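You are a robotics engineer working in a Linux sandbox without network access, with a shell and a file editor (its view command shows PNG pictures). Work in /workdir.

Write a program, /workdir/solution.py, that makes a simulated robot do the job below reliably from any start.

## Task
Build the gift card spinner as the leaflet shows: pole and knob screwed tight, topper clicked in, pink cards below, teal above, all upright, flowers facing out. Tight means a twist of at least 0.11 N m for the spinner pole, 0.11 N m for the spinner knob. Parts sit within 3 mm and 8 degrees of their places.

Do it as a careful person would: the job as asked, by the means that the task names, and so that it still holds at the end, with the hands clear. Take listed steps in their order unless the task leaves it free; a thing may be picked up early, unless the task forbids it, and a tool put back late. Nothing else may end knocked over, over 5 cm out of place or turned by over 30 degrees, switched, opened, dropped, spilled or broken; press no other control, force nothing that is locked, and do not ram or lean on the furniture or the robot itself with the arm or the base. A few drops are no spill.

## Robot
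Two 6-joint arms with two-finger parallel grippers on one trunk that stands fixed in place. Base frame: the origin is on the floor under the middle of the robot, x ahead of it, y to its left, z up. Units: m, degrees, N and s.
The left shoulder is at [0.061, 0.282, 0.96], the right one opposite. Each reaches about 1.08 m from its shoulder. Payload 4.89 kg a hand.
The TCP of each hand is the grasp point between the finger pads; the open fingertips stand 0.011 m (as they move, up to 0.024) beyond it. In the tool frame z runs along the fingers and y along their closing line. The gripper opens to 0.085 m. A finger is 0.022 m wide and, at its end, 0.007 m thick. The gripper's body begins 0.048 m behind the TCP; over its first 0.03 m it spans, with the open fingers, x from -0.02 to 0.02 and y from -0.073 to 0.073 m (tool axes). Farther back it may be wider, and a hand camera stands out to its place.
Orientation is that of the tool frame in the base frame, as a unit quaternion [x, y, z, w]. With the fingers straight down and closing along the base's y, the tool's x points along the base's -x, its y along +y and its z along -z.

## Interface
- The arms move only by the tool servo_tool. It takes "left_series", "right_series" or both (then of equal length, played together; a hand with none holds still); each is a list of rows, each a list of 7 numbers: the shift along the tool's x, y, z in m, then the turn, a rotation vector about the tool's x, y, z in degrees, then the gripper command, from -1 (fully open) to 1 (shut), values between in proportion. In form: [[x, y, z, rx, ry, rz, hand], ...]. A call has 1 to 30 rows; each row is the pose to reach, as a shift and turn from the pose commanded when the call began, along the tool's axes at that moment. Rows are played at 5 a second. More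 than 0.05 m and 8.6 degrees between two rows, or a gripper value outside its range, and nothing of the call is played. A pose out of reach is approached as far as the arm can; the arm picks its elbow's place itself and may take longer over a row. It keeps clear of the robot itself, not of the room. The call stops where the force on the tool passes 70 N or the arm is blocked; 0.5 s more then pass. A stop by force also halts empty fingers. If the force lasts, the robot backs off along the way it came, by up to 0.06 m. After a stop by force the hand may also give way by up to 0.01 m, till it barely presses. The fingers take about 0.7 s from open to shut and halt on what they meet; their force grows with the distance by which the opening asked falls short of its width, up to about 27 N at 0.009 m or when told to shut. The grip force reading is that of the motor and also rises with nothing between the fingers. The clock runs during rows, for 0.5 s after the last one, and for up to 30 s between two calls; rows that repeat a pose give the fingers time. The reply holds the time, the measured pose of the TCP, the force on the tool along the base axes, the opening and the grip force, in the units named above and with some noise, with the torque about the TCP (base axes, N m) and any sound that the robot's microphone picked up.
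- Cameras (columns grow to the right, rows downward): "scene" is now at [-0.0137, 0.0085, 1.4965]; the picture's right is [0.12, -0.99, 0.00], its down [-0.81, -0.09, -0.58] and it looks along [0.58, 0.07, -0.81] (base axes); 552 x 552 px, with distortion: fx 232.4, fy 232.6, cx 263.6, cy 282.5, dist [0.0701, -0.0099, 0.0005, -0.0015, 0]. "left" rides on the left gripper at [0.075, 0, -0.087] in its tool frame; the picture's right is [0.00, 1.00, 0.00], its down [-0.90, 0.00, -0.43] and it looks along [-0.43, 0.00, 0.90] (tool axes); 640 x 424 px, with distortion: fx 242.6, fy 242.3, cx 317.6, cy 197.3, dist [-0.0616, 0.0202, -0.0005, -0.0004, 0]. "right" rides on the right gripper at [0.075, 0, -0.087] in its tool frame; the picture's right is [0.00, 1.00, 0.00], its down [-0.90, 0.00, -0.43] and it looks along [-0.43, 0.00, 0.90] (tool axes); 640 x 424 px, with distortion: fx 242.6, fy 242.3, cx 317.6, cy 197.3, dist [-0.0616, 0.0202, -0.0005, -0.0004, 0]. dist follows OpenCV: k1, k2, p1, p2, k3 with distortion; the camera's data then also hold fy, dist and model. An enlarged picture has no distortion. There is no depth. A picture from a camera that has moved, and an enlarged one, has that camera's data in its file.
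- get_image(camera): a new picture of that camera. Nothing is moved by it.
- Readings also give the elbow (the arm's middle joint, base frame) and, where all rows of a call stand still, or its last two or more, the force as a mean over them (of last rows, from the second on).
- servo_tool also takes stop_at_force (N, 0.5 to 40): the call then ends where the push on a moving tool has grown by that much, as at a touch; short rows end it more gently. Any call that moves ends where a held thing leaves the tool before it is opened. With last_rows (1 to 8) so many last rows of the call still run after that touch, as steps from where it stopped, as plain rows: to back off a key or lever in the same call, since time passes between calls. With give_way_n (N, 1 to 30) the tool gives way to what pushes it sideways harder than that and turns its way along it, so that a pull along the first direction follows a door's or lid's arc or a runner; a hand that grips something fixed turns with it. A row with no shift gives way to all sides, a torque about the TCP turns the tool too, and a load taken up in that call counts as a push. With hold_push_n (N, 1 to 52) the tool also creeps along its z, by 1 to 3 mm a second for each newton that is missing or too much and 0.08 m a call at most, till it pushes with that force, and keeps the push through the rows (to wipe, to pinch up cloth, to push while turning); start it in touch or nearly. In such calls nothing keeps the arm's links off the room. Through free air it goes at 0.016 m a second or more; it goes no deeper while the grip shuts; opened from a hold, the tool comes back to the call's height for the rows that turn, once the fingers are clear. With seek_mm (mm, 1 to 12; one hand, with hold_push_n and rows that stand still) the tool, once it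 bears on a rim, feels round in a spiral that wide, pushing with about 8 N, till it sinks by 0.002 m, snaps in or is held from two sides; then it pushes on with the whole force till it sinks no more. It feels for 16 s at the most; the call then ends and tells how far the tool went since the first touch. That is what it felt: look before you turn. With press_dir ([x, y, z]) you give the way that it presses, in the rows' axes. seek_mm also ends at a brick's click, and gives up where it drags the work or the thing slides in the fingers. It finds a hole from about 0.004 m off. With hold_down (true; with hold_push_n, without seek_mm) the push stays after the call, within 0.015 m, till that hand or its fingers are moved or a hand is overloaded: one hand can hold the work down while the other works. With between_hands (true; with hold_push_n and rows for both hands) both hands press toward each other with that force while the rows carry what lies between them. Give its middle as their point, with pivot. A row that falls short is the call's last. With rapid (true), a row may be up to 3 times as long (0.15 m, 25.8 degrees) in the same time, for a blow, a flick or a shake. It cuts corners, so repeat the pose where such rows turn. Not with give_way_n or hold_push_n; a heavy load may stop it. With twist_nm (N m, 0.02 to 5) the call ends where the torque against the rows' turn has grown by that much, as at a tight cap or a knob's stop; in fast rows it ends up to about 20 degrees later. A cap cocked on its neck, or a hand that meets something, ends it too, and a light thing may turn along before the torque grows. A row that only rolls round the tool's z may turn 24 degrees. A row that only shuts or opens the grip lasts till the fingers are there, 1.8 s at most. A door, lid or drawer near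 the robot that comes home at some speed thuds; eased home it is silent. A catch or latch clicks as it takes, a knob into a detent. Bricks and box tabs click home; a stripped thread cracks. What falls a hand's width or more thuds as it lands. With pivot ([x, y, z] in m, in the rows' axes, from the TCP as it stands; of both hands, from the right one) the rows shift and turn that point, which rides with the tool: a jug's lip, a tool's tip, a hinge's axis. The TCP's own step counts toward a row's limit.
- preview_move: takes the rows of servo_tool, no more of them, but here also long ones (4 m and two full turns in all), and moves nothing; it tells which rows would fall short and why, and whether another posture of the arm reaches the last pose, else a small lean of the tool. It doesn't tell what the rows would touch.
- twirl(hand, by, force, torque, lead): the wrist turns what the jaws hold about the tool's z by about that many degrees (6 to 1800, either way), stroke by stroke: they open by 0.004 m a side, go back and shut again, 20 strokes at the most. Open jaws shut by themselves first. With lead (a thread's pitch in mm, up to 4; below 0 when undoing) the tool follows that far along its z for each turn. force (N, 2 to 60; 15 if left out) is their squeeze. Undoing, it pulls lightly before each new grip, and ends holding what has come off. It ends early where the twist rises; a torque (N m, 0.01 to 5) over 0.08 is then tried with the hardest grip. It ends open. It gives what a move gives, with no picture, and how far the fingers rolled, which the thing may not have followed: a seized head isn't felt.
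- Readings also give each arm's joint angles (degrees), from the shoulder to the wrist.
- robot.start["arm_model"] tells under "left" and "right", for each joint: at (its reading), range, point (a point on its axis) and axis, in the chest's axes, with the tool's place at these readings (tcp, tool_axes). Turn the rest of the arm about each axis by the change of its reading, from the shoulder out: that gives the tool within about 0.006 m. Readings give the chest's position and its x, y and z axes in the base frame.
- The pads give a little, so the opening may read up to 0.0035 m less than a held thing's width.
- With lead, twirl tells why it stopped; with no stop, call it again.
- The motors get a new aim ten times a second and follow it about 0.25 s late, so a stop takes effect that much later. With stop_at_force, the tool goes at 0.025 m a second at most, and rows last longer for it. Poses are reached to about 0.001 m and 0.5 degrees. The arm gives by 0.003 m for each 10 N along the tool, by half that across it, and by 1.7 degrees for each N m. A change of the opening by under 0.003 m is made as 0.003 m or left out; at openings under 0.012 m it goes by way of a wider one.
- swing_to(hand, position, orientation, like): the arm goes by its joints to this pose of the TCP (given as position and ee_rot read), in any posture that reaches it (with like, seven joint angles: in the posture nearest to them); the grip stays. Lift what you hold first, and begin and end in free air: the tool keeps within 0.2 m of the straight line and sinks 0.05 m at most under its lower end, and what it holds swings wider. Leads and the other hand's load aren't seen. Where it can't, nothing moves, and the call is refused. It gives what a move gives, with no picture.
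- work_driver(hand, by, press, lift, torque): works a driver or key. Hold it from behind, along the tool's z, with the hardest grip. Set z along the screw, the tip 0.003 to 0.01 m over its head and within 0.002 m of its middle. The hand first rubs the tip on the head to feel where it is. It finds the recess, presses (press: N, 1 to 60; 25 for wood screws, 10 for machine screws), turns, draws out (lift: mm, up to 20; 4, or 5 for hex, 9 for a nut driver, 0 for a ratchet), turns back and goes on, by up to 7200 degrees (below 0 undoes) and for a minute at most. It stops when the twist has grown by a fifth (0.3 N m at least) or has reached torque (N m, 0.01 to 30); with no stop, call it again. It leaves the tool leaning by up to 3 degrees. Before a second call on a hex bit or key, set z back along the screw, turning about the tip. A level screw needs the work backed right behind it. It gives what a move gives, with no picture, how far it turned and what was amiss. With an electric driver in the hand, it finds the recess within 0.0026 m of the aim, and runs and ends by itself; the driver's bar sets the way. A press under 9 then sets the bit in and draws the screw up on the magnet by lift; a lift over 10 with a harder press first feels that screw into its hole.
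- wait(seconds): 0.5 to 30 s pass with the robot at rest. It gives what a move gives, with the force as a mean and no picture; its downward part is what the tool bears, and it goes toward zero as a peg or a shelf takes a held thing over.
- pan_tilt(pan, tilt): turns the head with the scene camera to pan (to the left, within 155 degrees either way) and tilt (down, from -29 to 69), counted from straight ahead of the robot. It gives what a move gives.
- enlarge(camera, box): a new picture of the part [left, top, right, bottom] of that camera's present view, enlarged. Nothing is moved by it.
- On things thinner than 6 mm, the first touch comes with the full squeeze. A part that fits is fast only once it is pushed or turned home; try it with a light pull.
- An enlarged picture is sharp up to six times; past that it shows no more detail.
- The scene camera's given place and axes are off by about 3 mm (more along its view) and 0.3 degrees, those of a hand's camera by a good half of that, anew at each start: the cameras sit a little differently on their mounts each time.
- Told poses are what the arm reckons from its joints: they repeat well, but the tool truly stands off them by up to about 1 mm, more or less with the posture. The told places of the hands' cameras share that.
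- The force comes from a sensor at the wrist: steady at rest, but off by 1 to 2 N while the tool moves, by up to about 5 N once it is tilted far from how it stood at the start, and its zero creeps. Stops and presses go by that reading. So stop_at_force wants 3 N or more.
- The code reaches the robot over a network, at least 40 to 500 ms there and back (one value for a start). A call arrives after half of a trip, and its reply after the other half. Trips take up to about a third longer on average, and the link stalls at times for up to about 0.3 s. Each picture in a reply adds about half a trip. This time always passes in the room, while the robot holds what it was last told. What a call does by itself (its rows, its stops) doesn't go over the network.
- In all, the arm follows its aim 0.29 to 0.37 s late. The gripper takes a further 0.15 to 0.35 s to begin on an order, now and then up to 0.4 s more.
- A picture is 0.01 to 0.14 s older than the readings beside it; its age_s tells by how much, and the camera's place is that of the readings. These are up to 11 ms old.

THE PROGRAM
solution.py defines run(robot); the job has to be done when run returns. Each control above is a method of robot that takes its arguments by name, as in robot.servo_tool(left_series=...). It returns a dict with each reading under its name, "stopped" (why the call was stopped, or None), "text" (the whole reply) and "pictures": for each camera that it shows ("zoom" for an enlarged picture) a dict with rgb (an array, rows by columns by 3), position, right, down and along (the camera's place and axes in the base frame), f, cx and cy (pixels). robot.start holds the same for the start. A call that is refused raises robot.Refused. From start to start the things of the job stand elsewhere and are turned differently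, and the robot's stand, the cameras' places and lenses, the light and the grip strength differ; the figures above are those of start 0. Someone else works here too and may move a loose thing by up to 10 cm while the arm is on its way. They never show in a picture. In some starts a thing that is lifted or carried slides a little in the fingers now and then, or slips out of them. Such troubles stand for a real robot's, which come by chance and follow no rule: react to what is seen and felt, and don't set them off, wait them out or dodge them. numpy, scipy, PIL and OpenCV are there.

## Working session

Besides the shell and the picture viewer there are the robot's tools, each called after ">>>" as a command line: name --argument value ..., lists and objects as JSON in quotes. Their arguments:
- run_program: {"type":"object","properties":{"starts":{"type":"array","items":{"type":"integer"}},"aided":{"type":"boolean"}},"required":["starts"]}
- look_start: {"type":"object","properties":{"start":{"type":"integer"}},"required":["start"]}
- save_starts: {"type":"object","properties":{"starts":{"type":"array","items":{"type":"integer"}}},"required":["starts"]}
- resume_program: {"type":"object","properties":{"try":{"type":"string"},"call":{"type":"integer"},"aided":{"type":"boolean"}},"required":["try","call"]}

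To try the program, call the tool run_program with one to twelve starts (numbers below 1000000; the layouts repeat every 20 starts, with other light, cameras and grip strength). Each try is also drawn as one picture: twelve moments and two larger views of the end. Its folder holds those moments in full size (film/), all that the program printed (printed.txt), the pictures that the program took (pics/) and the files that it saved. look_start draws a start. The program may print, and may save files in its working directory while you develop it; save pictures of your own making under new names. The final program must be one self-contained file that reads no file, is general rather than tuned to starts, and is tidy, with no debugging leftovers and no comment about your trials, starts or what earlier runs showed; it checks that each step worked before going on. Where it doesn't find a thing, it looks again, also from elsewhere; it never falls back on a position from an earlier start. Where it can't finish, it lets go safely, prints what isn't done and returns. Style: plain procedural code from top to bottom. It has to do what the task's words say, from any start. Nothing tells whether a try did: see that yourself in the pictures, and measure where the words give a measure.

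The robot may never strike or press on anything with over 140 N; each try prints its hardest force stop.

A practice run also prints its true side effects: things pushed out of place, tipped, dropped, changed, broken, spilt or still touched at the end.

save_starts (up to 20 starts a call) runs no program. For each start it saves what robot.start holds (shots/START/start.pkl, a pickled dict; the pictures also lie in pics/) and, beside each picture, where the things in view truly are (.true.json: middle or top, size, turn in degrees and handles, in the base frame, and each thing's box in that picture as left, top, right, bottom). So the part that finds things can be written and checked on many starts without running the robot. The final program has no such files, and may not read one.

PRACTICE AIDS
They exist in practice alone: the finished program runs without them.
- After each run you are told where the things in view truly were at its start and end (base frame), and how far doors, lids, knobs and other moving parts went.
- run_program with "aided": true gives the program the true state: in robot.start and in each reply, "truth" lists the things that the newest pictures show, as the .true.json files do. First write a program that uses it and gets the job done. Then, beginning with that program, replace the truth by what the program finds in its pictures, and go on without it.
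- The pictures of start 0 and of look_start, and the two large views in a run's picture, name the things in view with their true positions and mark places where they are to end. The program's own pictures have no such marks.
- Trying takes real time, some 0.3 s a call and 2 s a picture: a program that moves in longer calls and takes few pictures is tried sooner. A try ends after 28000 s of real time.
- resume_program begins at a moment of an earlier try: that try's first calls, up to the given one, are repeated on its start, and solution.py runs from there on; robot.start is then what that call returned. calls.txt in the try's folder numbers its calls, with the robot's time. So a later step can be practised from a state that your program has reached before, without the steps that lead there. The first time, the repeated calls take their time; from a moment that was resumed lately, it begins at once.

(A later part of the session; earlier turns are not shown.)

```bash
cd /workdir && cat src/d_search.py src/d_track.py src/e_reach.py src/f_move.py
```

```text
# ---------------------------------------------------------------- searching pictures for things

CELL = 0.003
SIGN_MIDDLE = 0.038 * Z
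GRID = np.stack(np.meshgrid(np.arange(0.36, 1.25, CELL), np.arange(-0.75, 0.75, CELL), indexing="ij"), -1)


def colour_chart(views, colour, height):
    """For each cell of the grid, at a height over the table: how much its views show the colour, and how many do."""
    points = np.dstack([GRID, np.full(GRID.shape[:2], TABLE + height)])
    total, count = np.zeros((2, *GRID.shape[:2]), np.float32)
    for view in views:
        pixels = project(view, points)
        seen = on_show(view, pixels)
        total += seen * lookup(view["colours"][colour], pixels)
        count += seen
    return total / np.maximum(count, 1), count


def pillar_chart(views):
    """For each cell of the grid: how much the views show upright edges on both sides of a pole that stands there."""
    total, count = np.zeros((2, *GRID.shape[:2]), np.float32)
    for view in views:
        light = cv2.GaussianBlur(view["image"].mean(2), (0, 0), 1.2)
        slope = np.dstack(np.gradient(light)[::-1]) / (light[..., None] + 0.2)
        rays = np.dstack(np.indices(light.shape)[::-1]) - project(view, view["pose"][:3, 3] - Z)
        rays /= np.linalg.norm(rays, axis=2, keepdims=True) + 1e-9
        across, along = np.abs(rays[..., 0] * slope[..., 1] - rays[..., 1] * slope[..., 0]), np.sum(rays * slope, 2)
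        edges = cv2.dilate(np.float32(across / (across + 3 * np.abs(along) + 0.015)), np.ones((3, 3)))
        sideways = (GRID - view["pose"][:2, 3]) @ turn(Z, 90)[:2, :2]
        sideways /= np.linalg.norm(sideways, axis=2, keepdims=True) + 1e-9
        sides, seen = np.zeros((2, *GRID.shape[:2])), True
        for side, height in itertools.product((0, 1), np.linspace(0.012, 0.076, 5)):
            points = np.dstack([GRID + (side - 0.5) * 0.025 * sideways, np.full(GRID.shape[:2], TABLE + height)])
            pixels = project(view, points)
            seen &= on_show(view, pixels)
            sides[side] += lookup(edges, pixels) / 5
        total += seen * np.sqrt(sides[0] * sides[1]) * lookup(view["colours"]["pale"], project(
            view, np.dstack([GRID, np.full(GRID.shape[:2], TABLE + 0.05)])))
        count += seen
    return total / (count + 0.5)


def resting(kind, stance, place, yaw):
    """The pose of a thing that rests on the table with its middle over the place."""
    axes = turn(Z, yaw) @ turn(Y, stance[0])
    return frame([*(place[:2] - (axes @ MODELS[kind]["middle"])[:2]), TABLE + stance[1]], axes)


def middle_of(kind, pose):
    return apply(pose, MODELS[kind]["middle"])


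def template(kind, stance, yaw):
    """The thing's section less the band round it, each with the weight 1."""
    cells = int(MODELS[kind]["radius"] / CELL) + 6
    ticks = CELL * np.arange(-cells, cells + 1)
    points = np.array([(x, y, TABLE + stance[4]) for x in ticks for y in ticks])
    points = apply(inverse(resting(kind, stance, np.zeros(2), yaw)), points)
    inside = np.any([(points @ piece["planes"][:, :3].T + piece["planes"][:, 3]).max(1) < 0.0005
                     for piece in MODELS[kind]["pieces"] if piece["colour"] == stance[3]], axis=0)
    steps = ndimage.distance_transform_edt(~inside.reshape(len(ticks), -1))
    band = (steps > 2) & (steps <= 5)
    return np.float32((steps == 0) / inside.sum() - band / band.sum())


def candidates(kind, stance, views, allowed, most):
    """The poses at which the pictures' colours are most like the thing's section."""
    yaws = np.arange(0, stance[2] or 1, 10)
    if stance[3] == "pale":
        scores = pillar_chart(views)[None]
    else:
        chart, count = colour_chart(views, *stance[3:])
        scores = np.array([cv2.filter2D(chart, -1, template(kind, stance, yaw)) for yaw in yaws]) * (count > 0)
    best = scores.max(0) * allowed
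    peaks = np.argwhere((best == ndimage.maximum_filter(best, 9)) & (best > 0.12))
    peaks = sorted(map(tuple, peaks), key=lambda cell: -best[cell])[:most]
    return [resting(kind, stance, GRID[cell], yaws[scores[:, cell[0], cell[1]].argmax()]) for cell in peaks]


def spins(kind, pose):
    """Whether the thing, in this pose, looks the same however it is turned about the vertical."""
    return MODELS[kind]["period"] == 0 and abs(pose[2, 2]) > 0.9


def level_freedoms(kind, pose, reach, swing):
    return [shift(X, reach), shift(Y, reach)] + ([] if spins(kind, pose) else [twist(Z, swing)])


def occluders(things, slots, place):
    """The solids of those things and holders' slots that stand near enough to hide the place."""
    bodies = [(MODELS[thing["kind"]], thing["pose"]) for thing in things] + [(SLOT, slot) for slot in slots]
    return [(shape["solids"], pose) for shape, pose in bodies if apart(pose[:3, 3], place) < 0.16]


def overlap(kind, pose, thing, slack):
    """Whether a thing at this pose would share room with another."""
    return (gap(MODELS[kind], pose, MODELS[thing["kind"]], thing["pose"]) < -slack
            or np.linalg.norm(middle_of(kind, pose) - middle_of(thing["kind"], thing["pose"])) < 0.015)


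def solidity(kind, pose, views):
    """1 less the share of a card's place in which the pictures show bare table."""
    corners, shares = MODELS[kind]["pieces"][0]["corners"], [0.0]
    points = np.array([(a + b) / 2 for a, b in itertools.combinations(corners, 2)])
    points = apply(pose, 0.8 * points + 0.2 * points.mean(0))
    points = points[points[:, 2] > min(TABLE + 0.04, points[:, 2].mean())]
    for view in views:
        pixels = project(view, points)
        shares.append(np.mean(lookup(view["colours"]["pale"], pixels[None])[0] * in_picture(view, pixels)))
    return 1 - max(shares)


def nearest_views(views, place):
    showing = [view for view in views if in_picture(view, project(view, place), 10)
               and not hidden(place[None], view["pose"][:3, 3], *view["hand"])[0]]
    return sorted(showing, key=lambda view: apart(view["pose"][:3, 3], place))[:3]


def likelihood(kind, place):
    """A match counts less at the very edge of the arms' reach, and where a close look has found no such thing."""
    beyond = min(apart(place, arm_base(hand)) for hand in HANDS) - 0.97
    refuted = any(kind == other and apart(place, there) < 0.02 for other, there in STATE["refuted"])
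    return (1 - 4 * max(beyond, 0)) * (0.5 if refuted else 1)


def likenesses(kind, pose):
    """The pose, and for the topper that in which its sign lies the same and its peg points the other way."""
    return [pose] + [moved(pose, apply(pose, SIGN_MIDDLE), twist(Z, 180))] * (kind == "topper")


def search(kind, views, known, allowed):
    """The matches of a kind of thing on the table, other than the things known; the best first."""
    matches = []
    for stance in STANCES[kind]:
        for pose in candidates(kind, stance, views, allowed, 2 * COUNTS[kind] + 4):
            if (any(overlap(kind, pose, thing, 0.006) for thing in known)
                    or any(gap(MODELS[kind], pose, *board) < -0.003 for board in STATE["boards"])):
                continue
            middle = middle_of(kind, pose)
            near = nearest_views(views, middle)
            for start in likenesses(kind, pose):
                others = occluders(known, [start] * (kind in CARDS and stance is STANCES[kind][0]), middle)
                pose, mark = fit(MODELS[kind], start, near, level_freedoms(kind, start, 0.008, 12), others, rivals=2)
                mark *= (solidity(kind, pose, near) if kind in CARDS else 1) * (1 if stance is STANCES[kind][0] else 0.9)
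                mark *= likelihood(kind, middle) * (1 if len(near) > 1 else 0.8)
                matches.append({"kind": kind, "pose": pose, "mark": mark, "state": "loose"})
    found = []
    for match in sorted(matches, key=lambda match: -match["mark"]):
        if not any(overlap(kind, match["pose"], thing, 0.002) for thing in known + found):
            found.append(match)
    return found


def find_boards(views):
    """Large light things at the back, such as the leaflet on its easel, as solids that lean away from the robot."""
    light = colour_chart(views, "grey", 0)[0] - colour_chart(views, "black", 0)[0]
    patches, count = ndimage.label(ndimage.binary_opening((light > 0.4) & (GRID[..., 0] > 0.7), iterations=3))
    boards = []
    for i in range(count):
        points = GRID[patches == i + 1]
        if len(points) * CELL ** 2 > 0.005:
            rim = cv2.approxPolyDP(cv2.convexHull(np.float32(points)), 0.005, True)[:, 0]
            corners = [(x + lean, y, z) for x, y in rim for lean, z in ((0, TABLE), (0.05, TABLE + 0.28))]
            boards.append((model([convex("white", corners)], probe_step=0.02), np.eye(4)))
    return boards


# ---------------------------------------------------------------- keeping track of things

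# The marks above which a thing counts as found in a survey, and as seen in a close picture.
FOUND, SEEN = 0.22, 0.3
OTHER_END = frame(0.076 * Z, turn(X, 180))


def among(thing, things):
    return any(thing is other for other in things)


def things_that_are(state, *kinds):
    """The things that are "loose", "held" or "built" in, of these kinds or of any."""
    return [thing for thing in STATE["things"] if thing["state"] == state and thing["kind"] in (kinds or COUNTS)]


def spinner_parts():
    """What is built, from the foot up."""
    return sorted(things_that_are("built"), key=lambda thing: thing["pose"][2, 3])


def measure(things, views, freedoms, least=SEEN):
    """Fits the things, as one body, to the pictures, and moves them so if the mark is over the least. Gives the mark."""
    pose = things[0]["pose"]
    shape = joined([MODELS[thing["kind"]] for thing in things], [inverse(pose) @ thing["pose"] for thing in things])
    others = occluders([thing for thing in STATE["things"] if not among(thing, things)], STATE["slots"], pose[:3, 3])
    found, mark = fit(shape, pose, views, freedoms, others, rounds=4, rivals=2 * len(freedoms) - 1)
    if mark > least:
        for thing in things:
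            thing["pose"] = found @ inverse(pose) @ thing["pose"]
    return mark


def seam_strengths(pose, view):
    """How plainly the knob shows its seam where it is to be, 20 mm from the threaded end, and 20 mm from the other."""
    facing = heading(apply(inverse(pose), view["pose"][:3, 3]))
    heights = np.linspace(0.012, 0.024, 81)
    points = [[turn(Z, facing + angle) @ [0.0138, 0, height] for height in heights] for angle in range(-50, 51, 2)]
    light = lookup(view["image"], project(view, apply(pose, points))).mean(2)
    line = np.abs(ndimage.uniform_filter1d(light - ndimage.median_filter(light, (1, 13)), 7, axis=0)).mean(0)
    return [line[np.abs(heights - height) < 0.0013].max() for height in (0.02, 0.016)]


def print_share(pose, view, low):
    """The share of the card's nearer face, from a height up to near its top, that is printed on."""
    side = np.sign(apply(inverse(pose), view["pose"][:3, 3])[0])
    points = [[(0.003 * side, y, z) for z in np.linspace(low, 0.066, 25)] for y in np.linspace(-0.02, 0.02, 25)]
    logs = np.log(lookup(view["image"], project(view, apply(pose, points))) + 0.03)
    hue = logs[..., 0] - logs[..., 1]
    return np.mean(np.abs(hue - np.median(hue[[0, -1]])) > 0.25)


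def card_way_round(card, view):
    """The card's pose, with its faces or its ends swapped if need be. It is "checked" once its flower has been seen,
    for its plain back doesn't tell which end is up."""
    pose = card["pose"]
    before = apply(inverse(pose), view["pose"][:3, 3])[0]
    if abs(before) < 0.03:
        return pose
    shown = pose if pose[2, 2] > -0.9 else pose @ OTHER_END
    printed = print_share(shown, view, 0.028) > 0.1
    if printed and (print_share(shown, view, 0.046) > 0.35) != (shown is pose):
        pose = pose @ OTHER_END
    card["checked"] = printed or card.get("checked") and before < 0
    return pose if printed == (before > 0) else pose @ frame(axes=turn(Z, 180))


def right_way_round(thing, view):
    """The thing's pose, turned round if a close picture shows that its ends or faces were mistaken."""
    kind, pose = thing["kind"], thing["pose"]
    if kind == "knob":
        here, there = seam_strengths(pose, view)
        return pose @ frame(0.036 * Z, turn(X, 180)) if there > here else pose
    if kind in CARDS:
        return card_way_round(thing, view)
    if kind == "topper" and pose[2, 2] < 0.9:
        fits = [fit(MODELS[kind], start, [view], level_freedoms(kind, pose, 0.008, 8))
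                for start in likenesses(kind, pose)]
        return fits[1][0] if fits[1][1] > fits[0][1] else pose
    return pose


# ---------------------------------------------------------------- reach and clearance

MOST_STRETCH, MOST_ROLL, ROOM = 0.811, 171, 0.02


def arm_base(hand):
    return np.array([0.06, 0.42 * HANDS[hand], 0.96])


def arm_shape(hand, tool):
    """For a pose of the tool: points along the forearm and wrist, the arm's stretch, and the wrist's roll."""
    side, wrist = HANDS[hand], tool[:3, 3] - 0.242 * tool[:3, 2]
    swing = np.degrees(np.arcsin(0.131 / max(apart(wrist, arm_base(hand)), 0.14)))
    across = turn(Z, heading(wrist - arm_base(hand)) + side * swing) @ Y
    link = np.cross(tool[:3, 2], across)
    link /= np.linalg.norm(link)
    shoulder, knuckle = arm_base(hand) - 0.131 * side * across, wrist - 0.1 * link
    stretch = np.linalg.norm(knuckle - shoulder)
    chord, share = (knuckle - shoulder) / stretch, (0.425 ** 2 - 0.392 ** 2 + stretch ** 2) / (2 * stretch)
    elbow = shoulder + share * chord + np.sqrt(max(0.425 ** 2 - share ** 2, 0)) * np.cross(chord, across)
    offset = 0.124 * side * across
    points = np.vstack([np.linspace(elbow, knuckle, 9) + offset, knuckle + offset / 2, knuckle, wrist])
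    return points, stretch, np.degrees(np.arctan2(link @ tool[:3, 1], -link @ tool[:3, 0]))


def reaches(hand, tool, spare=0.0):
    _, stretch, roll = arm_shape(hand, tool)
    return 0.2 < stretch < MOST_STRETCH - spare and abs(roll) < MOST_ROLL - 600 * spare


def within_reach(hand, tool, spare=0.005):
    """The pose, drawn toward the arm's base as far as it has to be."""
    tool = tool.copy()
    for _ in range(60):
        if arm_shape(hand, tool)[1] > MOST_STRETCH - spare:
            tool[:3, 3] -= turn(Z, heading(tool[:3, 3] - arm_base(hand))) @ (0.005 * X)
    return tool


def obstacles(but=()):
    return (STATE["boards"] + [(SLOT, slot) for slot in STATE["slots"]]
            + [(MODELS[thing["kind"]], thing["pose"]) for thing in STATE["things"]
               if thing["state"] != "held" and not among(thing, but)])


def clearance(hand, tool, opening, around, load=None):
    """The least gap between the obstacles and the arm, the hand and its load (a shape and its pose in the tool)."""
    arm = arm_shape(hand, tool)[0]
    bodies = [(hand_model(round(opening * 1000)), tool)] + ([(load[0], tool @ load[1])] if load else [])
    gaps = [arm[:, 2].min() - 0.058 - TABLE]
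    for shape, pose in around:
        gaps += [gap(*body, shape, pose) for body in bodies]
        if np.linalg.norm(arm - apply(pose, shape["middle"]), axis=1).min() < shape["radius"] + 0.09:
            gaps.append(distances(shape, pose, arm).min() - 0.052)
    return min(gaps)


def height_over_table(shape, pose):
    return apply(pose, shape["probes"])[:, 2].min() - TABLE


def between(hand, start, end, step=0.045, swing=8.0):
    """Poses from one to another that set out and arrive gently; the wrist turns the way that its range allows."""
    yaws = [tool_angles(pose)[0] for pose in (start, end)]
    roll = arm_shape(hand, start)[2] - arm_shape(hand, end)[2]
    yaw = roll + wrap(yaws[1] - yaws[0] - roll)
    rest = Rotation.from_matrix(start[:3, :3].T @ turn(Z, -yaw) @ end[:3, :3]).as_rotvec()
    way = end[:3, 3] - start[:3, 3]
    rows = max(np.linalg.norm(way) / step, (abs(yaw) + np.degrees(np.linalg.norm(rest))) / swing)
    count = int(1.3 * rows) + 1
    shares = np.arange(1, count + 1) / count
    shares -= 0.29 * np.sin(2 * np.pi * shares) / (2 * np.pi)
    return [frame(start[:3, 3] + share * way, turn(Z, share * yaw) @ start[:3, :3] @ cv2.Rodrigues(share * rest)[0])
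            for share in shares]


def route(hand, start, goal, opening, load):
    """Poses that lead to the goal: straight if there is room, else up, across as low as there is room, and down.
    On the way across the fingers point straight down if they have to."""
    around, shape = obstacles(), hand_model(round(opening * 1000))

    def free(stops, margin, floor=0.04):
        return all(arm_shape(hand, pose)[1] < MOST_STRETCH + 0.003
                   and clearance(hand, pose, opening, around, load) > margin
                   and min(height_over_table(shape, pose), height_over_table(load[0], pose @ load[1]) if load else 1)
                   > floor for leg in itertools.pairwise(stops) for pose in between(hand, *leg, 0.02, 10))

    if free([start, goal], ROOM):
        return between(hand, start, goal)
    margins = [min(most, 0.6 * clearance(hand, pose, opening, around, load) - 0.002)
               for pose, most in ((start, 0.001), (goal, ROOM))]
    for height in np.arange(max(start[2, 3], goal[2, 3]), 1.25, 0.015):
        up, down = (within_reach(hand, frame([*pose[:2, 3], height], pose[:3, :3]), 0.002) for pose in (start, goal))
        upright = [within_reach(hand, tool_pose(pose[:3, 3], tool_angles(pose)[0]), 0.002) for pose in (up, down)]
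        for across in ([up, down], [up, *upright, down]):
            if free(across, ROOM) and free([start, up], margins[0], -1) and free([down, goal], margins[1], -1):
                return (between(hand, start, up, 0.03) + [up]
                        + [pose for leg in itertools.pairwise(across) for pose in between(hand, *leg)]
                        + [down] + between(hand, down, goal, 0.025))
    STATE[hand]["dead ends"].append(goal)
    raise Trouble(f"the {hand} hand finds no free way")


# ---------------------------------------------------------------- moving and looking

def call(control, **arguments):
    reply = getattr(STATE["robot"], control)(**arguments)
    if "left_position" in reply:
        STATE["reading"] = reply
    return reply


def tool_of(hand):
    reading = STATE["reading"]
    return frame(reading[hand + "_position"], Rotation.from_quat(reading[hand + "_ee_rot"]).as_matrix())


def width_of(hand):
    return min(STATE["reading"][hand + "_grip_width"], WIDE)


def load_of(hand):
    """The shape of what the hand holds, and its pose in the tool frame."""
    for thing in things_that_are("held"):
        if thing["hand"] == hand:
            return MODELS[thing["kind"]], thing["held"]
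    return None


def play(hand, poses, **options):
    """Moves the tool through the poses. Gives the reason if the robot stopped on the way."""
    start, command = tool_of(hand), 1 - 2 * STATE[hand]["opening"] / WIDE
    while poses:
        count = 30 if len(poses) <= 23 else 20
        steps = [inverse(start) @ pose for pose in poses[:count]]
        rows = [[*step[:3, 3], *Rotation.from_matrix(step[:3, :3]).as_rotvec(degrees=True), command] for step in steps]
        stopped = call("servo_tool", **{hand + "_series": np.array(rows).tolist()}, **options)["stopped"]
        if stopped:
            return stopped
        start, poses = poses[:count][-1], poses[count:]
    return None


def follow(hand, poses):
    """Moves through the poses and comes to rest at the last. After a push the arm is under tension, and the first
    move falls short by as much; so what is left is made up once."""
    goal = poses[-1]
    for _ in range(2):
        stopped = play(hand, poses + [goal] * 2)
        if stopped:
            raise Trouble(f"the {hand} hand was stopped: {stopped}")
        if np.linalg.norm(tool_of(hand)[:3, 3] - goal[:3, 3]) < 0.012:
            return
        poses = between(hand, tool_of(hand), goal, 0.01)
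    raise Trouble(f"the {hand} hand fell short of its goal")


def glide(hand, goal, step=0.03):
    follow(hand, between(hand, tool_of(hand), goal, step))


def creep(hand, goal, force=5):
    """Moves slowly toward the goal. Gives the reason if the tool met something on the way."""
    start = tool_of(hand)
    rows = int(np.linalg.norm(goal[:3, 3] - start[:3, 3]) / 0.003) + 1
    return play(hand, [frame(place, goal[:3, :3]) for place in np.linspace(start[:3, 3], goal[:3, 3], rows + 1)[1:]]
                + [goal], stop_at_force=force)


def travel(hand, goal):
    other = "left" if hand == "right" else "right"
    if apart(tool_of(other)[:3, 3], parking(other)[:3, 3]) > 0.02 and not np.allclose(goal, parking(hand)):
        travel(other, parking(other))
    follow(hand, route(hand, tool_of(hand), goal, width_of(hand), load_of(hand)))


def parking(hand):
    return tool_pose([0.42, 0.5 * HANDS[hand], 1.08])


def set_opening(hand, opening):
    STATE[hand]["opening"] = min(opening, WIDE)
    play(hand, [tool_of(hand)])


def raised(pose, height):
    return frame(height * Z) @ pose


def camera_axes(picture):
    return Rotation.from_matrix(np.transpose([picture["right"], picture["down"], picture["along"]])).as_matrix()


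def look(hand, points=None):
    """An enlarged picture that takes in the points, or all that is seen before the fingers."""
    state, box, load = STATE[hand], [106, 0, 534, 284], load_of(hand)
    solids = hand_model(round(width_of(hand) * 1000))["solids"][:-2]
    if points is None:
        solids = solids + ([planes @ inverse(load[1]) for planes in load[0]["solids"]] if load else [])
    else:
        pixels = project({**state["lens"], "into": inverse(tool_of(hand) @ state["mount"])}, points)
        middle = np.clip((pixels.min(0) + pixels.max(0)) / 2, [54, 36], [586, 388])
        half = np.maximum(0.55 * np.ptp(pixels, axis=0) + 12, [54, 36])
        box = [int(value) for value in np.clip([*middle - half, *middle + half], 0, [640, 424] * 2)]
    picture = call("enlarge", camera=hand, box=box)["pictures"]["zoom"]
    tool = frame(tool_of(hand)[:3, 3], camera_axes(picture) @ state["mount"][:3, :3].T)
    view = make_view(picture, tool, state["mount"], solids, state["table colour"])
    state["table colour"] = view["table_colour"]
    return view


def look_at(hand, *things):
    for thing in things_that_are("held"):
        thing["pose"] = tool_of(thing["hand"]) @ thing["held"]
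    return look(hand, np.vstack([apply(thing["pose"], MODELS[thing["kind"]]["probes"]) for thing in things]))
```

```bash
cd /workdir && cat src/g_survey.py src/h_plan.py
```

```text
# ---------------------------------------------------------------- getting to know the table

# Where the left hand stands to survey the table (x, y, yaw, pitch); the right hand stands opposite.
LOOKOUTS = [(0.6, 0.08, 0, 0), (0.58, 0.36, 0, 5), (0.78, 0.34, 0, 5), (0.8, 0.38, -130, 0), (0.75, 0.1, -50, 0)]


def view_from(hand, x, y, yaw=0, pitch=0, height=1.08):
    tool = within_reach(hand, tool_pose([x, y * HANDS[hand], height], yaw * HANDS[hand], pitch))
    while clearance(hand, tool, WIDE, obstacles(), load_of(hand)) < ROOM and tool[0, 3] > 0.4:
        tool[0, 3] -= 0.01
    travel(hand, tool)
    return look(hand)


def survey(variant):
    """Pictures of the whole table, taken from other places for each variant."""
    views = []
    for hand in HANDS:
        if not load_of(hand):
            set_opening(hand, WIDE)
        views += [view_from(hand, x - 0.04 * variant, y + 0.07 * variant, yaw + 25 * variant, pitch)
                  for x, y, yaw, pitch in LOOKOUTS]
    return views


def calibrate(hand):
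    """Finds how the hand's camera truly sits, from a picture of the open finger pads."""
    set_opening(hand, WIDE)
    for lookout in LOOKOUTS:
        view_from(hand, *lookout)
        view = {**look(hand, apply(tool_of(hand), PADS["points"])), "hand": ([], np.eye(4))}
        freedoms = [shift(axis, 0.005) for axis in view["tool"][:3, :3].T]
        tool, mark = max((fit(PADS, view["tool"] @ frame(depth * Z), [view], freedoms, rounds=4)
                          for depth in (-0.004, 0, 0.004)), key=lambda result: result[1])
        if mark > 0.45:
            STATE[hand]["mount"] = inverse(tool) @ view["pose"]
            return
    raise Trouble(f"the {hand} camera does not show its fingers")


def missing():
    kinds = [thing["kind"] for thing in STATE["things"]]
    return {kind: count - kinds.count(kind) for kind, count in COUNTS.items() if kinds.count(kind) < count}


def forget(thing):
    STATE["things"] = [other for other in STATE["things"] if other is not thing]


def refute(thing):
    """Forgets a thing that is not as it seemed."""
    forget(thing)
    STATE["refuted"].append((thing["kind"], middle_of(thing["kind"], thing["pose"])))


def search_area():
    """The cells of the grid that an arm reaches and that no board covers."""
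    cells = np.c_[GRID.reshape(-1, 2), np.full(GRID[..., 0].size, TABLE + 0.001)]
    area = np.min([np.linalg.norm(cells - arm_base(hand), axis=1) for hand in HANDS], axis=0) < 1.1
    for board in STATE["boards"]:
        area &= distances(*board, cells) > 0
    return area.reshape(GRID.shape[:2])


def find_spinner(views):
    """Shifts all that is built to where the foot is seen now. A bare foot counts as loose again."""
    built = spinner_parts()
    feet = search("foot", views, [], search_area())
    if not feet or feet[0]["mark"] < FOUND:
        return False
    way = frame(feet[0]["pose"][:3, 3] - built[0]["pose"][:3, 3])
    for thing in built:
        thing.update(pose=way @ thing["pose"], state="built" if len(built) > 1 else "loose")
    return True


def find_in_place(kind, views):
    """The matches of the next part at its seats on the spinner, where it may have dropped in."""
    matches, yaws = [], range(0, 1 if kind in CARDS else MODELS[kind]["period"] or 1, 30)
    for host, seat in (goals[0] for goals in seats_for(kind)):
        seat = host["pose"] @ seat
        near, others = nearest_views(views, middle_of(kind, seat)), occluders(STATE["things"], [], seat[:3, 3])
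        freedoms = [shift(Z, 0.008)] + [twist(Z, 18)] * (len(yaws) > 1)
        pose, mark = max((fit(MODELS[kind], seat @ frame(axes=turn(Z, yaw)), near, freedoms, others, rivals=3)
                          for yaw in yaws), key=lambda result: result[1])
        matches.append({"kind": kind, "pose": pose, "state": "loose", "mark": mark * likelihood(kind, pose[:3, 3])})
    return matches


def take_stock():
    """Surveys the table, from more places if need be, till each thing that is missing or in doubt has been found."""
    views, new = [], []
    for _ in range(3):
        if not STATE["in doubt"] and set(missing()) <= {"block"}:
            break
        views += survey(next(STATE["variants"]))
        STATE["boards"] = find_boards(views)
        STATE["things"] = [thing for thing in STATE["things"] if not among(thing, new)]
        if things_that_are("built") and not find_spinner(views):
            continue
        for thing in things_that_are("loose"):
            near = nearest_views(views, middle_of(thing["kind"], thing["pose"]))
            if near and measure([thing], near, level_freedoms(thing["kind"], thing["pose"], 0.003, 3), 1) < FOUND:
                forget(thing)
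        known = list(STATE["things"])
        for kind, count in missing().items():
            matches = search(kind, views, STATE["things"], search_area())
            matches += find_in_place(kind, views) if next_part() == kind else []
            STATE["things"] += sorted((match for match in matches if match["mark"] > FOUND),
                                      key=lambda match: -match["mark"])[:count]
        new = [thing for thing in STATE["things"] if not among(thing, known)]
        STATE["in doubt"] = False
    for card in (thing for thing in new if thing["kind"] in CARDS and thing["pose"][2, 2] > 0.9):
        if abs(card["pose"][2, 3] - TABLE - STANCES["pink"][0][1]) < 0.001:
            card["pose"] = card["pose"] @ frame(axes=turn(Z, 180 * (card["pose"][0, 0] > 0)))
            STATE["slots"] = [slot for slot in STATE["slots"] if apart(slot[:3, 3], card["pose"][:3, 3]) > 0.035]
            STATE["slots"].append(card["pose"])
    if STATE["in doubt"] or set(missing()) - {"block"}:
        raise Trouble("not to be found: " + (", ".join(missing()) or "the spinner"))
    if STATE["table"] is None:
        STATE["table"] = ConvexHull(footprints(obstacles()[len(STATE["boards"]):])).equations


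def begin(robot):
    STATE.update(robot=robot, reading=robot.start, things=[], boards=[], slots=[], refuted=[], table=None,
                 variants=itertools.cycle((0, 1, -1)))
    STATE["in doubt"] = True
    for hand in HANDS:
        picture = robot.start["pictures"][hand]
        STATE[hand] = {"opening": WIDE, "table colour": None, "dead ends": [],
                       "lens": {"f": picture["f"], "centre": np.array([picture["cx"], picture["cy"]])},
                       "mount": inverse(tool_of(hand)) @ frame(picture["position"], camera_axes(picture))}


# ---------------------------------------------------------------- planning how to carry a thing

# For each kind of thing: the height on its z at which the pads take it, and its width there.
GRIPS = {"foot": (0.048, 0.01), "carousel": (0.027, 0.024), "pink": (0.066, 0.056), "teal": (0.066, 0.056),
         "topper": (0.042, 0.0555), "ring": (0.0155, 0.03), "pole": (0.074, 0.025), "knob": (0.024, 0.028)}
# For each part: how far it slides from its first touch to its seat, how much of that is screwed or pressed,
# and by how much the fingers may lean while they put it in.
FITTINGS = {"ring": (0.059, 0, 0), "carousel": (0.047, 0, 0), "pole": (0.012, 0.005, 0), "knob": (0.012, 0.007, 0),
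            "pink": (0.022, 0, 50), "teal": (0.022, 0, 50), "topper": (0.014, 0.004, 65)}
SLACK = 0.016


def fingertips(kind, tool):
    """The height of the lowest corner of the fingertips, when they hold the thing."""
    return apply(tool, [(x, 0, finger_tip(GRIPS[kind][1])) for x in (-0.011, 0.011)])[:, 2].min()


def grip_pose(kind, pose, yaw, pitch):
    height, width = GRIPS[kind]
    if pose[2, 2] < -0.9:
        height = 2 * MODELS[kind]["middle"][2] - height
    tool = tool_pose(apply(pose, height * Z), yaw, pitch) @ frame((0.012 - finger_tip(width)) * Z)
    return raised(tool, max(0, TABLE + 0.0015 - fingertips(kind, tool)))


def rise_over(kind, pose, tool):
    """How far the tool has to rise for the fingertips to be over the thing."""
    return apply(pose, MODELS[kind]["probes"])[:, 2].max() + 0.012 - fingertips(kind, tool)


def strain(hand, tool, rise):
    """A cost for how hard the pose is on the arm. It is infinite if the pose, or that so much over it, is out of
    reach, or if no way led there before."""
    over = raised(tool, rise)
    if not (reaches(hand, tool, 0.004) and reaches(hand, over, 0.004)) or any(
            np.allclose(over[:3], pose[:3], atol=[0.2, 0.2, 0.2, 0.02]) for pose in STATE[hand]["dead ends"]):
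        return np.inf
    _, stretch, roll = arm_shape(hand, tool)
    return (tool_angles(tool)[1] / 30) ** 2 + (roll / 170) ** 4 + (stretch / 0.8) ** 12


def crowding(hand, tool, kind, around):
    room = min(clearance(hand, tool, GRIPS[kind][1] + SLACK, around), 0.03)
    return 0.02 / room if room > 0.002 else np.inf


def grips_for(thing):
    """The grips that can be had on the thing as it is: cost, hand, and the tool's pose in the thing's frame.
    A lying thing may be taken a little askew, for the closing jaws turn it straight."""
    kind, pose = thing["kind"], thing["pose"]
    if thing["state"] == "held":
        return [(0, thing["hand"], inverse(thing["held"]))]
    step, grips = MODELS[kind]["period"] or (30 if spins(kind, pose) else 180), []
    around, fingers = obstacles([thing]), hand_model(round(1000 * (GRIPS[kind][1] + SLACK)))
    skews = (0, -15, 15) if abs(pose[2, 2]) < 0.9 else (0,)
    for yaw, skew, pitch in itertools.product(range(0, 360, step), skews, range(-60, 41, 10)):
        tool = grip_pose(kind, pose, heading(pose[:3, 1]) - 90 + yaw + skew, pitch)
        if gap(fingers, tool, MODELS[kind], pose) > 0.002:
            for hand in HANDS:
                cost = strain(hand, tool, rise_over(kind, pose, tool)) + abs(skew) / 2
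                cost += crowding(hand, tool, kind, around) if cost < np.inf else 0
                grips += [(cost, hand, inverse(pose) @ tool)] * int(cost < np.inf)
    return grips


def best_way(thing, grips, goals):
    """The cheapest way to take the thing to one of the goals with one grip; its cost is infinite if there is none.
    A goal is the thing that it is to sit on, or None for the table, and the pose relative to that.
    A card goes onto the spinner only if its flower has been seen, or will be as it is picked up."""
    kind, ways = thing["kind"], []
    for (cost, hand, grip), (host, seat) in itertools.product(grips, goals):
        if host and kind in CARDS and not thing.get("checked") and (grip @ STATE[hand]["mount"])[0, 3] < 0.045:
            continue
        tool = (host["pose"] if host else np.eye(4)) @ seat @ grip
        least, most = (-FITTINGS[kind][2] - 9, FITTINGS[kind][2] + 9) if host else (-65, 45)
        fall = max(TABLE - fingertips(kind, tool), 0)
        if abs(tool[2, 1]) < 0.1 and least < tool_angles(tool)[1] < most and fall < 0.02:
            rise = FITTINGS[kind][0] + 0.012 if host else 0.03
            ways.append({"cost": cost + strain(hand, tool, rise) + 6000 * fall, "thing": thing, "hand": hand,
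                         "grip": grip, "host": host, "seat": seat, "rise": rise, "tool": tool})
    best, around = {"cost": np.inf}, obstacles([thing])
    for way in sorted(ways, key=lambda way: way["cost"]):
        if way["cost"] + 0.6 >= best["cost"]:
            break
        way["cost"] += crowding(way["hand"], way["tool"], kind, around)
        best = cheapest([best, way])
    return best


def cheapest(ways):
    return min(ways, key=lambda way: way["cost"], default={"cost": np.inf})


def footprints(bodies):
    return np.vstack([apply(pose, shape["probes"])[:, :2] for shape, pose in bodies])


def table_cells():
    """Places that are surely on the table, for they lie among the things that stood on it; and by how far."""
    cells = GRID[::3, ::3].reshape(-1, 2)
    inset = -(cells @ STATE["table"][:, :2].T + STATE["table"][:, 2]).max(1)
    return cells[inset > 0.015], inset[inset > 0.015]


def free_spots(thing, reserved):
    """A few places within easy reach where the thing has room, the best first."""
    (cells, inset), radius = table_cells(), np.linalg.norm(MODELS[thing["kind"]]["probes"][:, :2], axis=1).max()
    room = cKDTree(footprints(obstacles([thing]) + reserved)).query(cells)[0] - radius
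    reach = np.min([np.linalg.norm(cells - arm_base(hand)[:2], axis=1) for hand in HANDS], axis=0)
    worth = (np.minimum(room, 0.08) + np.minimum(inset, 0.05) - 0.5 * np.maximum(reach - 0.74, 0)
             - 0.08 * np.linalg.norm(cells - thing["pose"][:2, 3], axis=1))
    worth[(room < max(0.018, 0.045 - radius)) | (reach > 0.84) | (reach < 0.5)] = -np.inf
    spots = []
    while len(spots) < 8 and worth.max() > -np.inf:
        spots.append(cells[worth.argmax()])
        worth[np.linalg.norm(cells - spots[-1], axis=1) < 0.06] = -np.inf
    return spots


def places_to_rest(thing, reserved):
    """For one spot after another: groups of like goals, and the goals that stand there.
    Cards stand only in the empty slots of the holders."""
    kind, standing = thing["kind"], []
    if kind in CARDS:
        standing = [(None, slot @ frame(axes=turn(Z, yaw))) for slot in STATE["slots"] for yaw in (0, 180)
                    if all(apart(slot[:3, 3], card["pose"][:3, 3]) > 0.03 for card in things_that_are("loose", *CARDS))]
        yield [[goal] for goal in standing], standing
    for spot in free_spots(thing, reserved):
        poses = [resting(kind, stance, spot, yaw) for stance in STANCES[kind] for yaw in range(0, 360, 30)]
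        lying = [[(None, pose @ frame(axes=turn(Z, face))) for face in (0, 180)] for pose in poses if pose[2, 2] < 0.9]
        if kind not in CARDS:
            standing = [(None, pose) for pose in poses if pose[2, 2] > 0.9]
        yield [standing] * (kind not in CARDS) + lying, standing


def cost_from(thing, pose, onward, standing):
    """What it would cost to take the thing from this pose to an onward goal, or first to stand it up."""
    now = dict(thing)
    thing.update(pose=pose, state="loose")
    grips = grips_for(thing)
    costs = [best_way(thing, grips, onward)["cost"], 100]
    if pose[2, 2] < 0.9:
        costs.append(best_way(thing, grips, standing)["cost"] + 15)
    thing.update(now)
    return min(costs)


def way_to_table(thing, onward=(), reserved=()):
    """The best way to set the thing down with room round it, so that it can go on to the onward goals."""
    grips, best = grips_for(thing), {"cost": np.inf}
    for groups, standing in places_to_rest(thing, list(reserved)):
        for way in (best_way(thing, grips, goals) for goals in groups):
            if onward and way["cost"] < best["cost"]:
                way["cost"] += cost_from(thing, way["seat"], onward, standing)
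            best = cheapest([best, way])
        if best["cost"] < 15:
            break
    if best["cost"] == np.inf:
        if thing["state"] == "loose":
            refute(thing)
        raise Trouble(f"no hand can take the {thing['kind']} anywhere")
    return best


def place_for_foot(foot):
    """The nearest place at which both arms reach all round the spinner, and the loose parts that are in its way."""
    cells, inset = table_cells()
    cells, inset = np.vstack([foot["pose"][:2, 3], cells]), np.r_[1, inset]
    parts = things_that_are("loose", "carousel", "ring", "pole", "knob", "topper")
    in_way = np.array([np.linalg.norm(cells - middle_of(part["kind"], part["pose"])[:2], axis=1)
                       < (0.15 if part["kind"] == "carousel" else 0.122) for part in parts])
    reach = np.max([np.linalg.norm(cells - arm_base(hand)[:2], axis=1) for hand in HANDS], axis=0)
    room = cKDTree(footprints(obstacles([foot, *parts]))).query(cells)[0]
    cost = (np.linalg.norm(cells - cells[0], axis=1) + 0.2 * in_way.sum(0) + 20 * np.maximum(reach - 0.8, 0)
            + 100 * np.maximum(0.095 - room, 0) + 8 * np.maximum(0.06 - inset, 0))
    cost[0] -= 0.12
    best = cost.argmin()
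    return cells[best], [part for part, flags in zip(parts, in_way) if flags[best]]
```

```bash
cd /workdir && cat src/i_handle.py src/j_job.py
```

```text
# ---------------------------------------------------------------- handling

def find_closely(hand, thing, reach, swing):
    """Measures a loose thing anew in a close picture. Tells whether it lies the way round that it seemed to."""
    view, kind, seeming = look_at(hand, thing), thing["kind"], thing["pose"]
    mark = measure([thing], [view], level_freedoms(kind, seeming, reach, swing), 0.6 * SEEN)
    pose = right_way_round(thing, view)
    same_way = pose is thing["pose"]
    if not same_way:
        thing["pose"] = pose
        mark = measure([thing], [view], level_freedoms(kind, pose, reach, swing))
    if mark < SEEN:
        thing["pose"] = seeming
        refute(thing)
        raise Trouble(f"the {kind} is not where it was")
    return same_way


def pick_up(way):
    """Tells whether it took the thing; it does not if the thing turns out to lie the other way round."""
    thing, hand, grip = way["thing"], way["hand"], way["grip"]
    kind, width = thing["kind"], GRIPS[thing["kind"]][1]
    rise = rise_over(kind, thing["pose"], thing["pose"] @ grip)
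    set_opening(hand, width + SLACK)
    travel(hand, raised(thing["pose"] @ grip, rise))
    if not find_closely(hand, thing, 0.012, 15):
        return False
    glide(hand, raised(thing["pose"] @ grip, rise))
    touch = creep(hand, thing["pose"] @ grip)
    if measure([thing], [look_at(hand, thing)], level_freedoms(kind, thing["pose"], 0.005, 6)) < SEEN:
        raise Trouble(f"the {kind} is not seen between the fingers")
    miss = inverse(thing["pose"] @ grip) @ tool_of(hand)
    if np.linalg.norm(miss[:3, 3]) > 0.005:
        raise Trouble(f"the fingers do not get round the {kind}: {touch}")
    if np.linalg.norm(miss[:3, 3]) > 0.0007:
        creep(hand, thing["pose"] @ grip)
    set_opening(hand, max(width - 0.012, 0))
    if not -0.005 < width_of(hand) - width < 0.003:
        raise Trouble(f"the jaws read {width_of(hand):.3f} m on the {kind}")
    tool, pose = tool_of(hand), thing["pose"]
    skew = 0 if spins(kind, pose) else wrap(heading(tool[:3, 1]) - heading(pose[:3, 1]), 90)
    held = inverse(tool) @ moved(pose, apply(pose, GRIPS[kind][0] * Z), twist(Z, skew))
    thing.update(state="held", hand=hand, held=frame(held[:3, 3] * [1, 0, 1], held[:3, :3]))
    draw_out(hand)
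    return True


def draw_out(hand):
    """Raises the hand straight up till it and its load are clear of what is round them."""
    for rise in np.arange(0.02, 0.1, 0.01):
        tool = raised(tool_of(hand), rise)
        if clearance(hand, tool, width_of(hand), obstacles(), load_of(hand)) > 0.006 or not reaches(hand, tool, 0.003):
            break
    glide(hand, tool, 0.008)


def check_hold(thing):
    """Measures how the thing sits in the fingers. It counts as having slid, or slid and tipped, only if that explains
    the picture better. Tells whether it was seen."""
    view = look_at(thing["hand"], thing)
    start, least = view["tool"] @ thing["held"], SEEN
    across, closing, along = view["tool"][:3, :3].T
    spin = [twist(start[:3, 2], 7)] if MODELS[thing["kind"]]["period"] else []
    settle = [shift(across, 0.0005), shift(closing, 0.0007), twist(across, 0.7)] + spin
    slide = [shift(across, 0.008), shift(along, 0.008)] + spin
    for steps in ([settle], [slide, settle], [slide + [twist(closing, 12)], settle]):
        thing["pose"] = start
        mark = [measure([thing], [view], freedoms, 0) for freedoms in steps][-1]
        if mark > least:
            least, thing["held"] = 1.15 * mark, inverse(view["tool"]) @ thing["pose"]
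    thing["pose"] = view["tool"] @ thing["held"]
    return least > SEEN


def tier_of(carousel):
    return [carousel] + [thing for thing in STATE["things"] if thing.get("host") is carousel and thing["kind"] in CARDS]


def sight_spinner(view):
    """Measures where the spinner's axis is, and how its topmost carousel is turned."""
    built = spinner_parts()
    carousels = [thing for thing in built if thing["kind"] == "carousel"]
    measure(built, [view], [shift(X, 0.008), shift(Y, 0.008)])
    if carousels:
        measure(tier_of(carousels[-1]), [view], [twist(Z, 30)])
    if measure(built, [view], [shift(X, 0.002), shift(Y, 0.002)]) < SEEN:
        STATE["in doubt"] = True
        raise Trouble("the spinner is not where it was")


def goal_of(way):
    """The tool's pose that puts the thing, as it sits in the fingers now, at its goal."""
    return (way["host"]["pose"] if way["host"] else np.eye(4)) @ way["seat"] @ inverse(way["thing"]["held"])


def bring_over(way):
    """Carries the thing over its goal and lines it up by what the camera shows."""
    thing, hand = way["thing"], way["hand"]
    travel(hand, raised(goal_of(way), way["rise"]))
    for _ in range(3):
        if not check_hold(thing) and way["host"]:
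            thing["askew"] = True
            raise Trouble(f"the {thing['kind']} is not seen straight in the fingers")
        if way["host"]:
            sight_spinner(look_at(hand, *spinner_parts()))
        step = inverse(tool_of(hand)) @ raised(goal_of(way), way["rise"])
        glide(hand, raised(goal_of(way), way["rise"]), 0.01)
        if np.linalg.norm(step[:3, 3]) < 0.004:
            break


def slide_in(way):
    """Lowers the part onto its seat. Where it bears on a rim it is first pushed harder, then feels for the opening."""
    thing, hand, felt = way["thing"], way["hand"], False
    goal = raised(goal_of(way), FITTINGS[thing["kind"]][1])
    for spiral in (0, 1.5, 1.5, 3, 3, 0):
        height = tool_of(hand)[2, 3]
        creep(hand, frame([*tool_of(hand)[:2, 3], goal[2, 3] - 0.003], goal[:3, :3]), 8 if spiral else 4)
        if tool_of(hand)[2, 3] < goal[2, 3] + 0.003 or apart(tool_of(hand)[:3, 3], goal[:3, 3]) > 0.006:
            break
        if spiral and tool_of(hand)[2, 3] > height - 0.0015:
            play(hand, [tool_of(hand)] * 3, hold_push_n=8, seek_mm=spiral, press_dir=(-tool_of(hand)[2, :3]).tolist())
            felt = True
    if felt and check_hold(thing):
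        goal = raised(goal_of(way), FITTINGS[thing["kind"]][1])
    if tool_of(hand)[2, 3] > goal[2, 3] + 0.003 or apart(tool_of(hand)[:3, 3], goal[:3, 3]) > 0.006:
        raise Trouble(f"the {thing['kind']} does not go in")


def open_and_rise(hand, thing):
    set_opening(hand, GRIPS[thing["kind"]][1] + SLACK)
    rise = rise_over(thing["kind"], thing["pose"], tool_of(hand))
    glide(hand, within_reach(hand, raised(tool_of(hand), rise), 0), 0.012)


def let_go(thing):
    thing.update(state="loose", pose=tool_of(thing["hand"]) @ thing["held"])
    open_and_rise(thing["hand"], thing)


def set_down(way):
    """Lowers the thing till the table bears it, and lets go. One that sat askew in the fingers is looked for anew."""
    thing, hand, kind = way["thing"], way["hand"], way["thing"]["kind"]
    askew, goal = thing.pop("askew", False), goal_of(way)
    creep(hand, raised(goal, -0.004), 14 if kind == "foot" else 4)
    if not askew and tool_of(hand)[2, 3] > goal[2, 3] + 0.008 and fingertips(kind, tool_of(hand)) > TABLE + 0.003:
        STATE["in doubt"] = True
        raise Trouble(f"the {kind} meets something over the table")
    let_go(thing)
    thing["pose"] = way["seat"]
    if askew:
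        forget(thing)


def twirl(hand, **arguments):
    stopped = call("twirl", hand=hand, force=20, **arguments)["stopped"]
    STATE[hand]["opening"] = width_of(hand)
    return stopped


def reach_round(hand, thing):
    """Lowers the open fingers, straight from above, round a part that stands on the spinner's axis."""
    tool = grip_pose(thing["kind"], thing["pose"], tool_angles(tool_of(hand))[0], 0)
    set_opening(hand, GRIPS[thing["kind"]][1] + SLACK)
    glide(hand, frame([*tool[:2, 3], tool_of(hand)[2, 3]], tool[:3, :3]))
    creep(hand, tool)
    if tool_of(hand)[2, 3] > tool[2, 3] + 0.004:
        raise Trouble(f"the fingers do not get round the {thing['kind']}")


def screw_tight(hand, thing):
    """Turns the part till it is tight, and tells whether it is. At a second go it is first backed off its thread."""
    reach_round(hand, thing)
    if thing.get("turned"):
        twirl(hand, by=-720, lead=-1.25)
    thing["turned"], stopped = True, None
    for _ in range(5):
        stopped = stopped or twirl(hand, by=1800, torque=0.2, lead=1.25)
    open_and_rise(hand, thing)
    return "torque" in (stopped or "")


def resists_pull(hand, thing):
    reach_round(hand, thing)
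    set_opening(hand, GRIPS[thing["kind"]][1] - 0.012)
    tool = tool_of(hand)
    stopped = creep(hand, raised(tool, 0.006), 4)
    glide(hand, tool)
    open_and_rise(hand, thing)
    return bool(stopped)


def press_home(hand, topper):
    """Presses on the sign's top edge with the shut fingertips. Tells whether it clicked in, or else resists a pull."""
    top, yaw = apply(topper["pose"], 0.055 * Z), heading(topper["pose"][:3, 0])
    tool = min((tool_pose(top + finger_tip(0) * Z, yaw + half) for half in (0, 180)),
               key=lambda tool: abs(arm_shape(hand, tool)[2]))
    travel(hand, raised(tool, 0.02))
    set_opening(hand, 0)
    creep(hand, raised(tool, -0.008))
    play(hand, [tool_of(hand)] * 15, hold_push_n=35)
    clicked = any(sound in STATE["reading"]["text"] for sound in ("snap", "click"))
    glide(hand, raised(tool, 0.015), 0.012)
    set_opening(hand, WIDE)
    return clicked or resists_pull(hand, topper)


def height_off_seat(way):
    """Looks at the spinner and tells how far the part stands over its seat."""
    thing, hand, kind = way["thing"], way["hand"], way["thing"]["kind"]
    sight_spinner(look_at(hand, thing, *spinner_parts()))
    seat = way["host"]["pose"] @ way["seat"]
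    thing["pose"] = seat if kind in CARDS else frame(seat[:3, 3], turn(Z, heading(thing["pose"][:3, 0])))
    view = look_at(hand, thing)
    if kind in CARDS:
        measure([thing], [view], [shift(seat[:3, 0], 0.002), shift(seat[:3, 1], 0.002), twist(seat[:3, 1], 5)])
    elif MODELS[kind]["period"]:
        measure([thing], [view], [shift(X, 0.001), shift(Y, 0.001), twist(Z, 20)])
    seated = measure([thing], [view], [shift(Z, 0.001)])
    proud = measure([thing], [view], [shift(Z, 0.015)], max(1.1 * seated, SEEN))
    if max(seated, proud) < SEEN:
        forget(thing)
        raise Trouble(f"the {kind} is not seen on the spinner")
    return thing["pose"][2, 3] - seat[2, 3]


def make_fast(way):
    """Screws or presses home a part that stands at its place, if it needs that, and checks that it is seated."""
    thing, kind = way["thing"], way["thing"]["kind"]
    height, fast = height_off_seat(way), not FITTINGS[kind][1]
    if not fast and height < FITTINGS[kind][1] + 0.004:
        fast = (press_home if kind == "topper" else screw_tight)(way["hand"], thing)
        height = height_off_seat(way)
    if height > 0.0025 or not fast:
        raise Trouble(f"the {kind} is not home: it stands {1000 * height:.0f} mm over its seat")
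    seat = way["host"]["pose"] @ way["seat"]
    thing.update(state="built", host=way["host"], pose=seat if kind in CARDS else frame(seat[:3, 3], thing["pose"][:3, :3]))


def carry(way):
    """Takes the thing to its goal."""
    if way["thing"]["state"] == "held" or pick_up(way):
        bring_over(way)
        if way["host"]:
            slide_in(way)
            let_go(way["thing"])
            make_fast(way)
        else:
            set_down(way)


# ---------------------------------------------------------------- the job

ORDER = ["ring", "carousel", "pole"] + ["pink"] * 4 + ["carousel", "knob"] + ["teal"] * 4 + ["topper"]
SEATS = {"ring": 0.016, "carousel": 0.028, "pole": 0.063, "knob": 0.178}


def next_part():
    """The kind of part that goes onto the spinner next; None before the foot is set up and when all are on."""
    return [None, *ORDER, None][len(spinner_parts())]


def set_up_foot():
    """One step toward a foot that stands where both arms reach round it."""
    foot = next(thing for thing in STATE["things"] if thing["kind"] == "foot")
    spot, in_way = place_for_foot(foot)
    goals = [(None, resting("foot", STANCES["foot"][0], spot, yaw)) for yaw in range(0, 360, 30)]
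    held = things_that_are("held")
    if foot["state"] == "loose" and apart(spot, foot["pose"][:3, 3]) < 0.004 and not in_way and not held:
        foot["state"] = "built"
        return
    thing = (held + in_way + [foot])[0]
    way = best_way(foot, grips_for(foot), goals) if thing is foot else {"cost": np.inf}
    carry(way if way["cost"] < np.inf else way_to_table(thing, reserved=[(MODELS["foot"], goals[0][1])]))


def seats_for(kind):
    """The goals for the next part of a kind, in one list for each place that is still empty."""
    foot, carousels = things_that_are("built", "foot")[0], things_that_are("built", "carousel")
    top = max(carousels, key=lambda thing: thing["pose"][2, 3], default=None)
    if kind in CARDS:
        return [[(top, raised(pocket, 0.004))] for pocket in POCKETS
                if all(apart(apply(top["pose"], pocket[:3, 3]), card["pose"][:3, 3]) > 0.02 for card in tier_of(top))]
    if kind == "topper" or kind == "carousel" and top:
        height = 0.057 if kind == "topper" else 0.115
        return [[(top, frame(height * Z, turn(Z, yaw))) for yaw in range(0, 360, 90)]]
    return [[(foot, frame(SEATS[kind] * Z, turn(Z, yaw))) for yaw in range(0, 360, 30)]]


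def stands_at(thing, goal):
    """Whether a loose part stands so near its seat that it only has to be made fast."""
    kind, off = thing["kind"], inverse(goal[0]["pose"] @ goal[1]) @ thing["pose"]
    return (thing["state"] == "loose" and np.hypot(*off[:2, 3]) < 0.008 and off[2, 2] > 0.98
            and off[2, 3] < (FITTINGS[kind][1] + 0.004 if FITTINGS[kind][1] else 0.0025)
            and (kind not in CARDS or off[0, 0] > 0))


def add_part(kind):
    """One step toward the next part: into its place if one grip does that, else onto a handier spot.
    Of several places, it fills first the one that the fewest parts can reach."""
    loose, axis, places = things_that_are("loose", kind), spinner_parts()[0]["pose"][:3, 3], seats_for(kind)
    things = things_that_are("held") or [thing for thing in loose if apart(thing["pose"][:3, 3], axis) < 0.07] or loose
    there = [goal for goal in sum(places, []) if stands_at(things[0], goal)]
    if there:
        way = best_way(things[0], grips_for(things[0]), there)
        if way["cost"] < np.inf:
            set_opening(way["hand"], GRIPS[kind][1] + SLACK)
            travel(way["hand"], raised(way["tool"], rise_over(kind, things[0]["pose"], way["tool"])))
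            return make_fast(way)
    grips = [grips_for(thing) for thing in things]
    ways = [[best_way(thing, its, goals) for thing, its in zip(things, grips)] for goals in places]
    ways = [[way for way in row if way["cost"] < np.inf and not way["thing"].get("askew")] for row in ways]
    if any(ways):
        return carry(cheapest(min(filter(None, ways), key=lambda row: sum(way["cost"] < 12 for way in row))))
    return carry(way_to_table(max(zip(things, grips), key=lambda pair: len(pair[1]))[0], sum(places, [])))


def back_off():
    """After a mishap: finds out what the hands still hold, and raises them."""
    for hand in HANDS:
        for thing in things_that_are("held"):
            if thing["hand"] == hand and abs(width_of(hand) - GRIPS[thing["kind"]][1]) > 0.006:
                forget(thing)
        if not load_of(hand) and STATE[hand]["opening"] < width_of(hand) + 0.002:
            set_opening(hand, width_of(hand) + SLACK)
        if tool_of(hand)[2, 3] < 1.05:
            draw_out(hand)


def attempt(step, *arguments):
    """Takes a step. Tells whether it went as planned; if not, it says why."""
    try:
        step(*arguments)
    except (Trouble, STATE["robot"].Refused) as trouble:
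        print("Setback:", trouble)
        return False
    return True


def next_step():
    take_stock()
    if spinner_parts():
        add_part(next_part())
    else:
        set_up_foot()


def build():
    """Takes one step after another, and gives up after twelve in a row that add nothing to the spinner."""
    idle = 0
    while len(spinner_parts()) <= len(ORDER) and idle < 12:
        count = len(spinner_parts())
        if not attempt(next_step):
            attempt(back_off)
        idle = 0 if len(spinner_parts()) > count else idle + 1


def put_away(thing):
    thing["askew"] = True
    carry(way_to_table(thing))


def run(robot):
    begin(robot)
    if all(attempt(calibrate, hand) for hand in HANDS):
        build()
    for thing in things_that_are("held"):
        attempt(put_away, thing)
    for hand in HANDS:
        attempt(travel, hand, parking(hand))
    left = ORDER[max(len(spinner_parts()) - 1, 0):]
    print("Not done: " + ", ".join(left) if left else "The spinner is built.")
```

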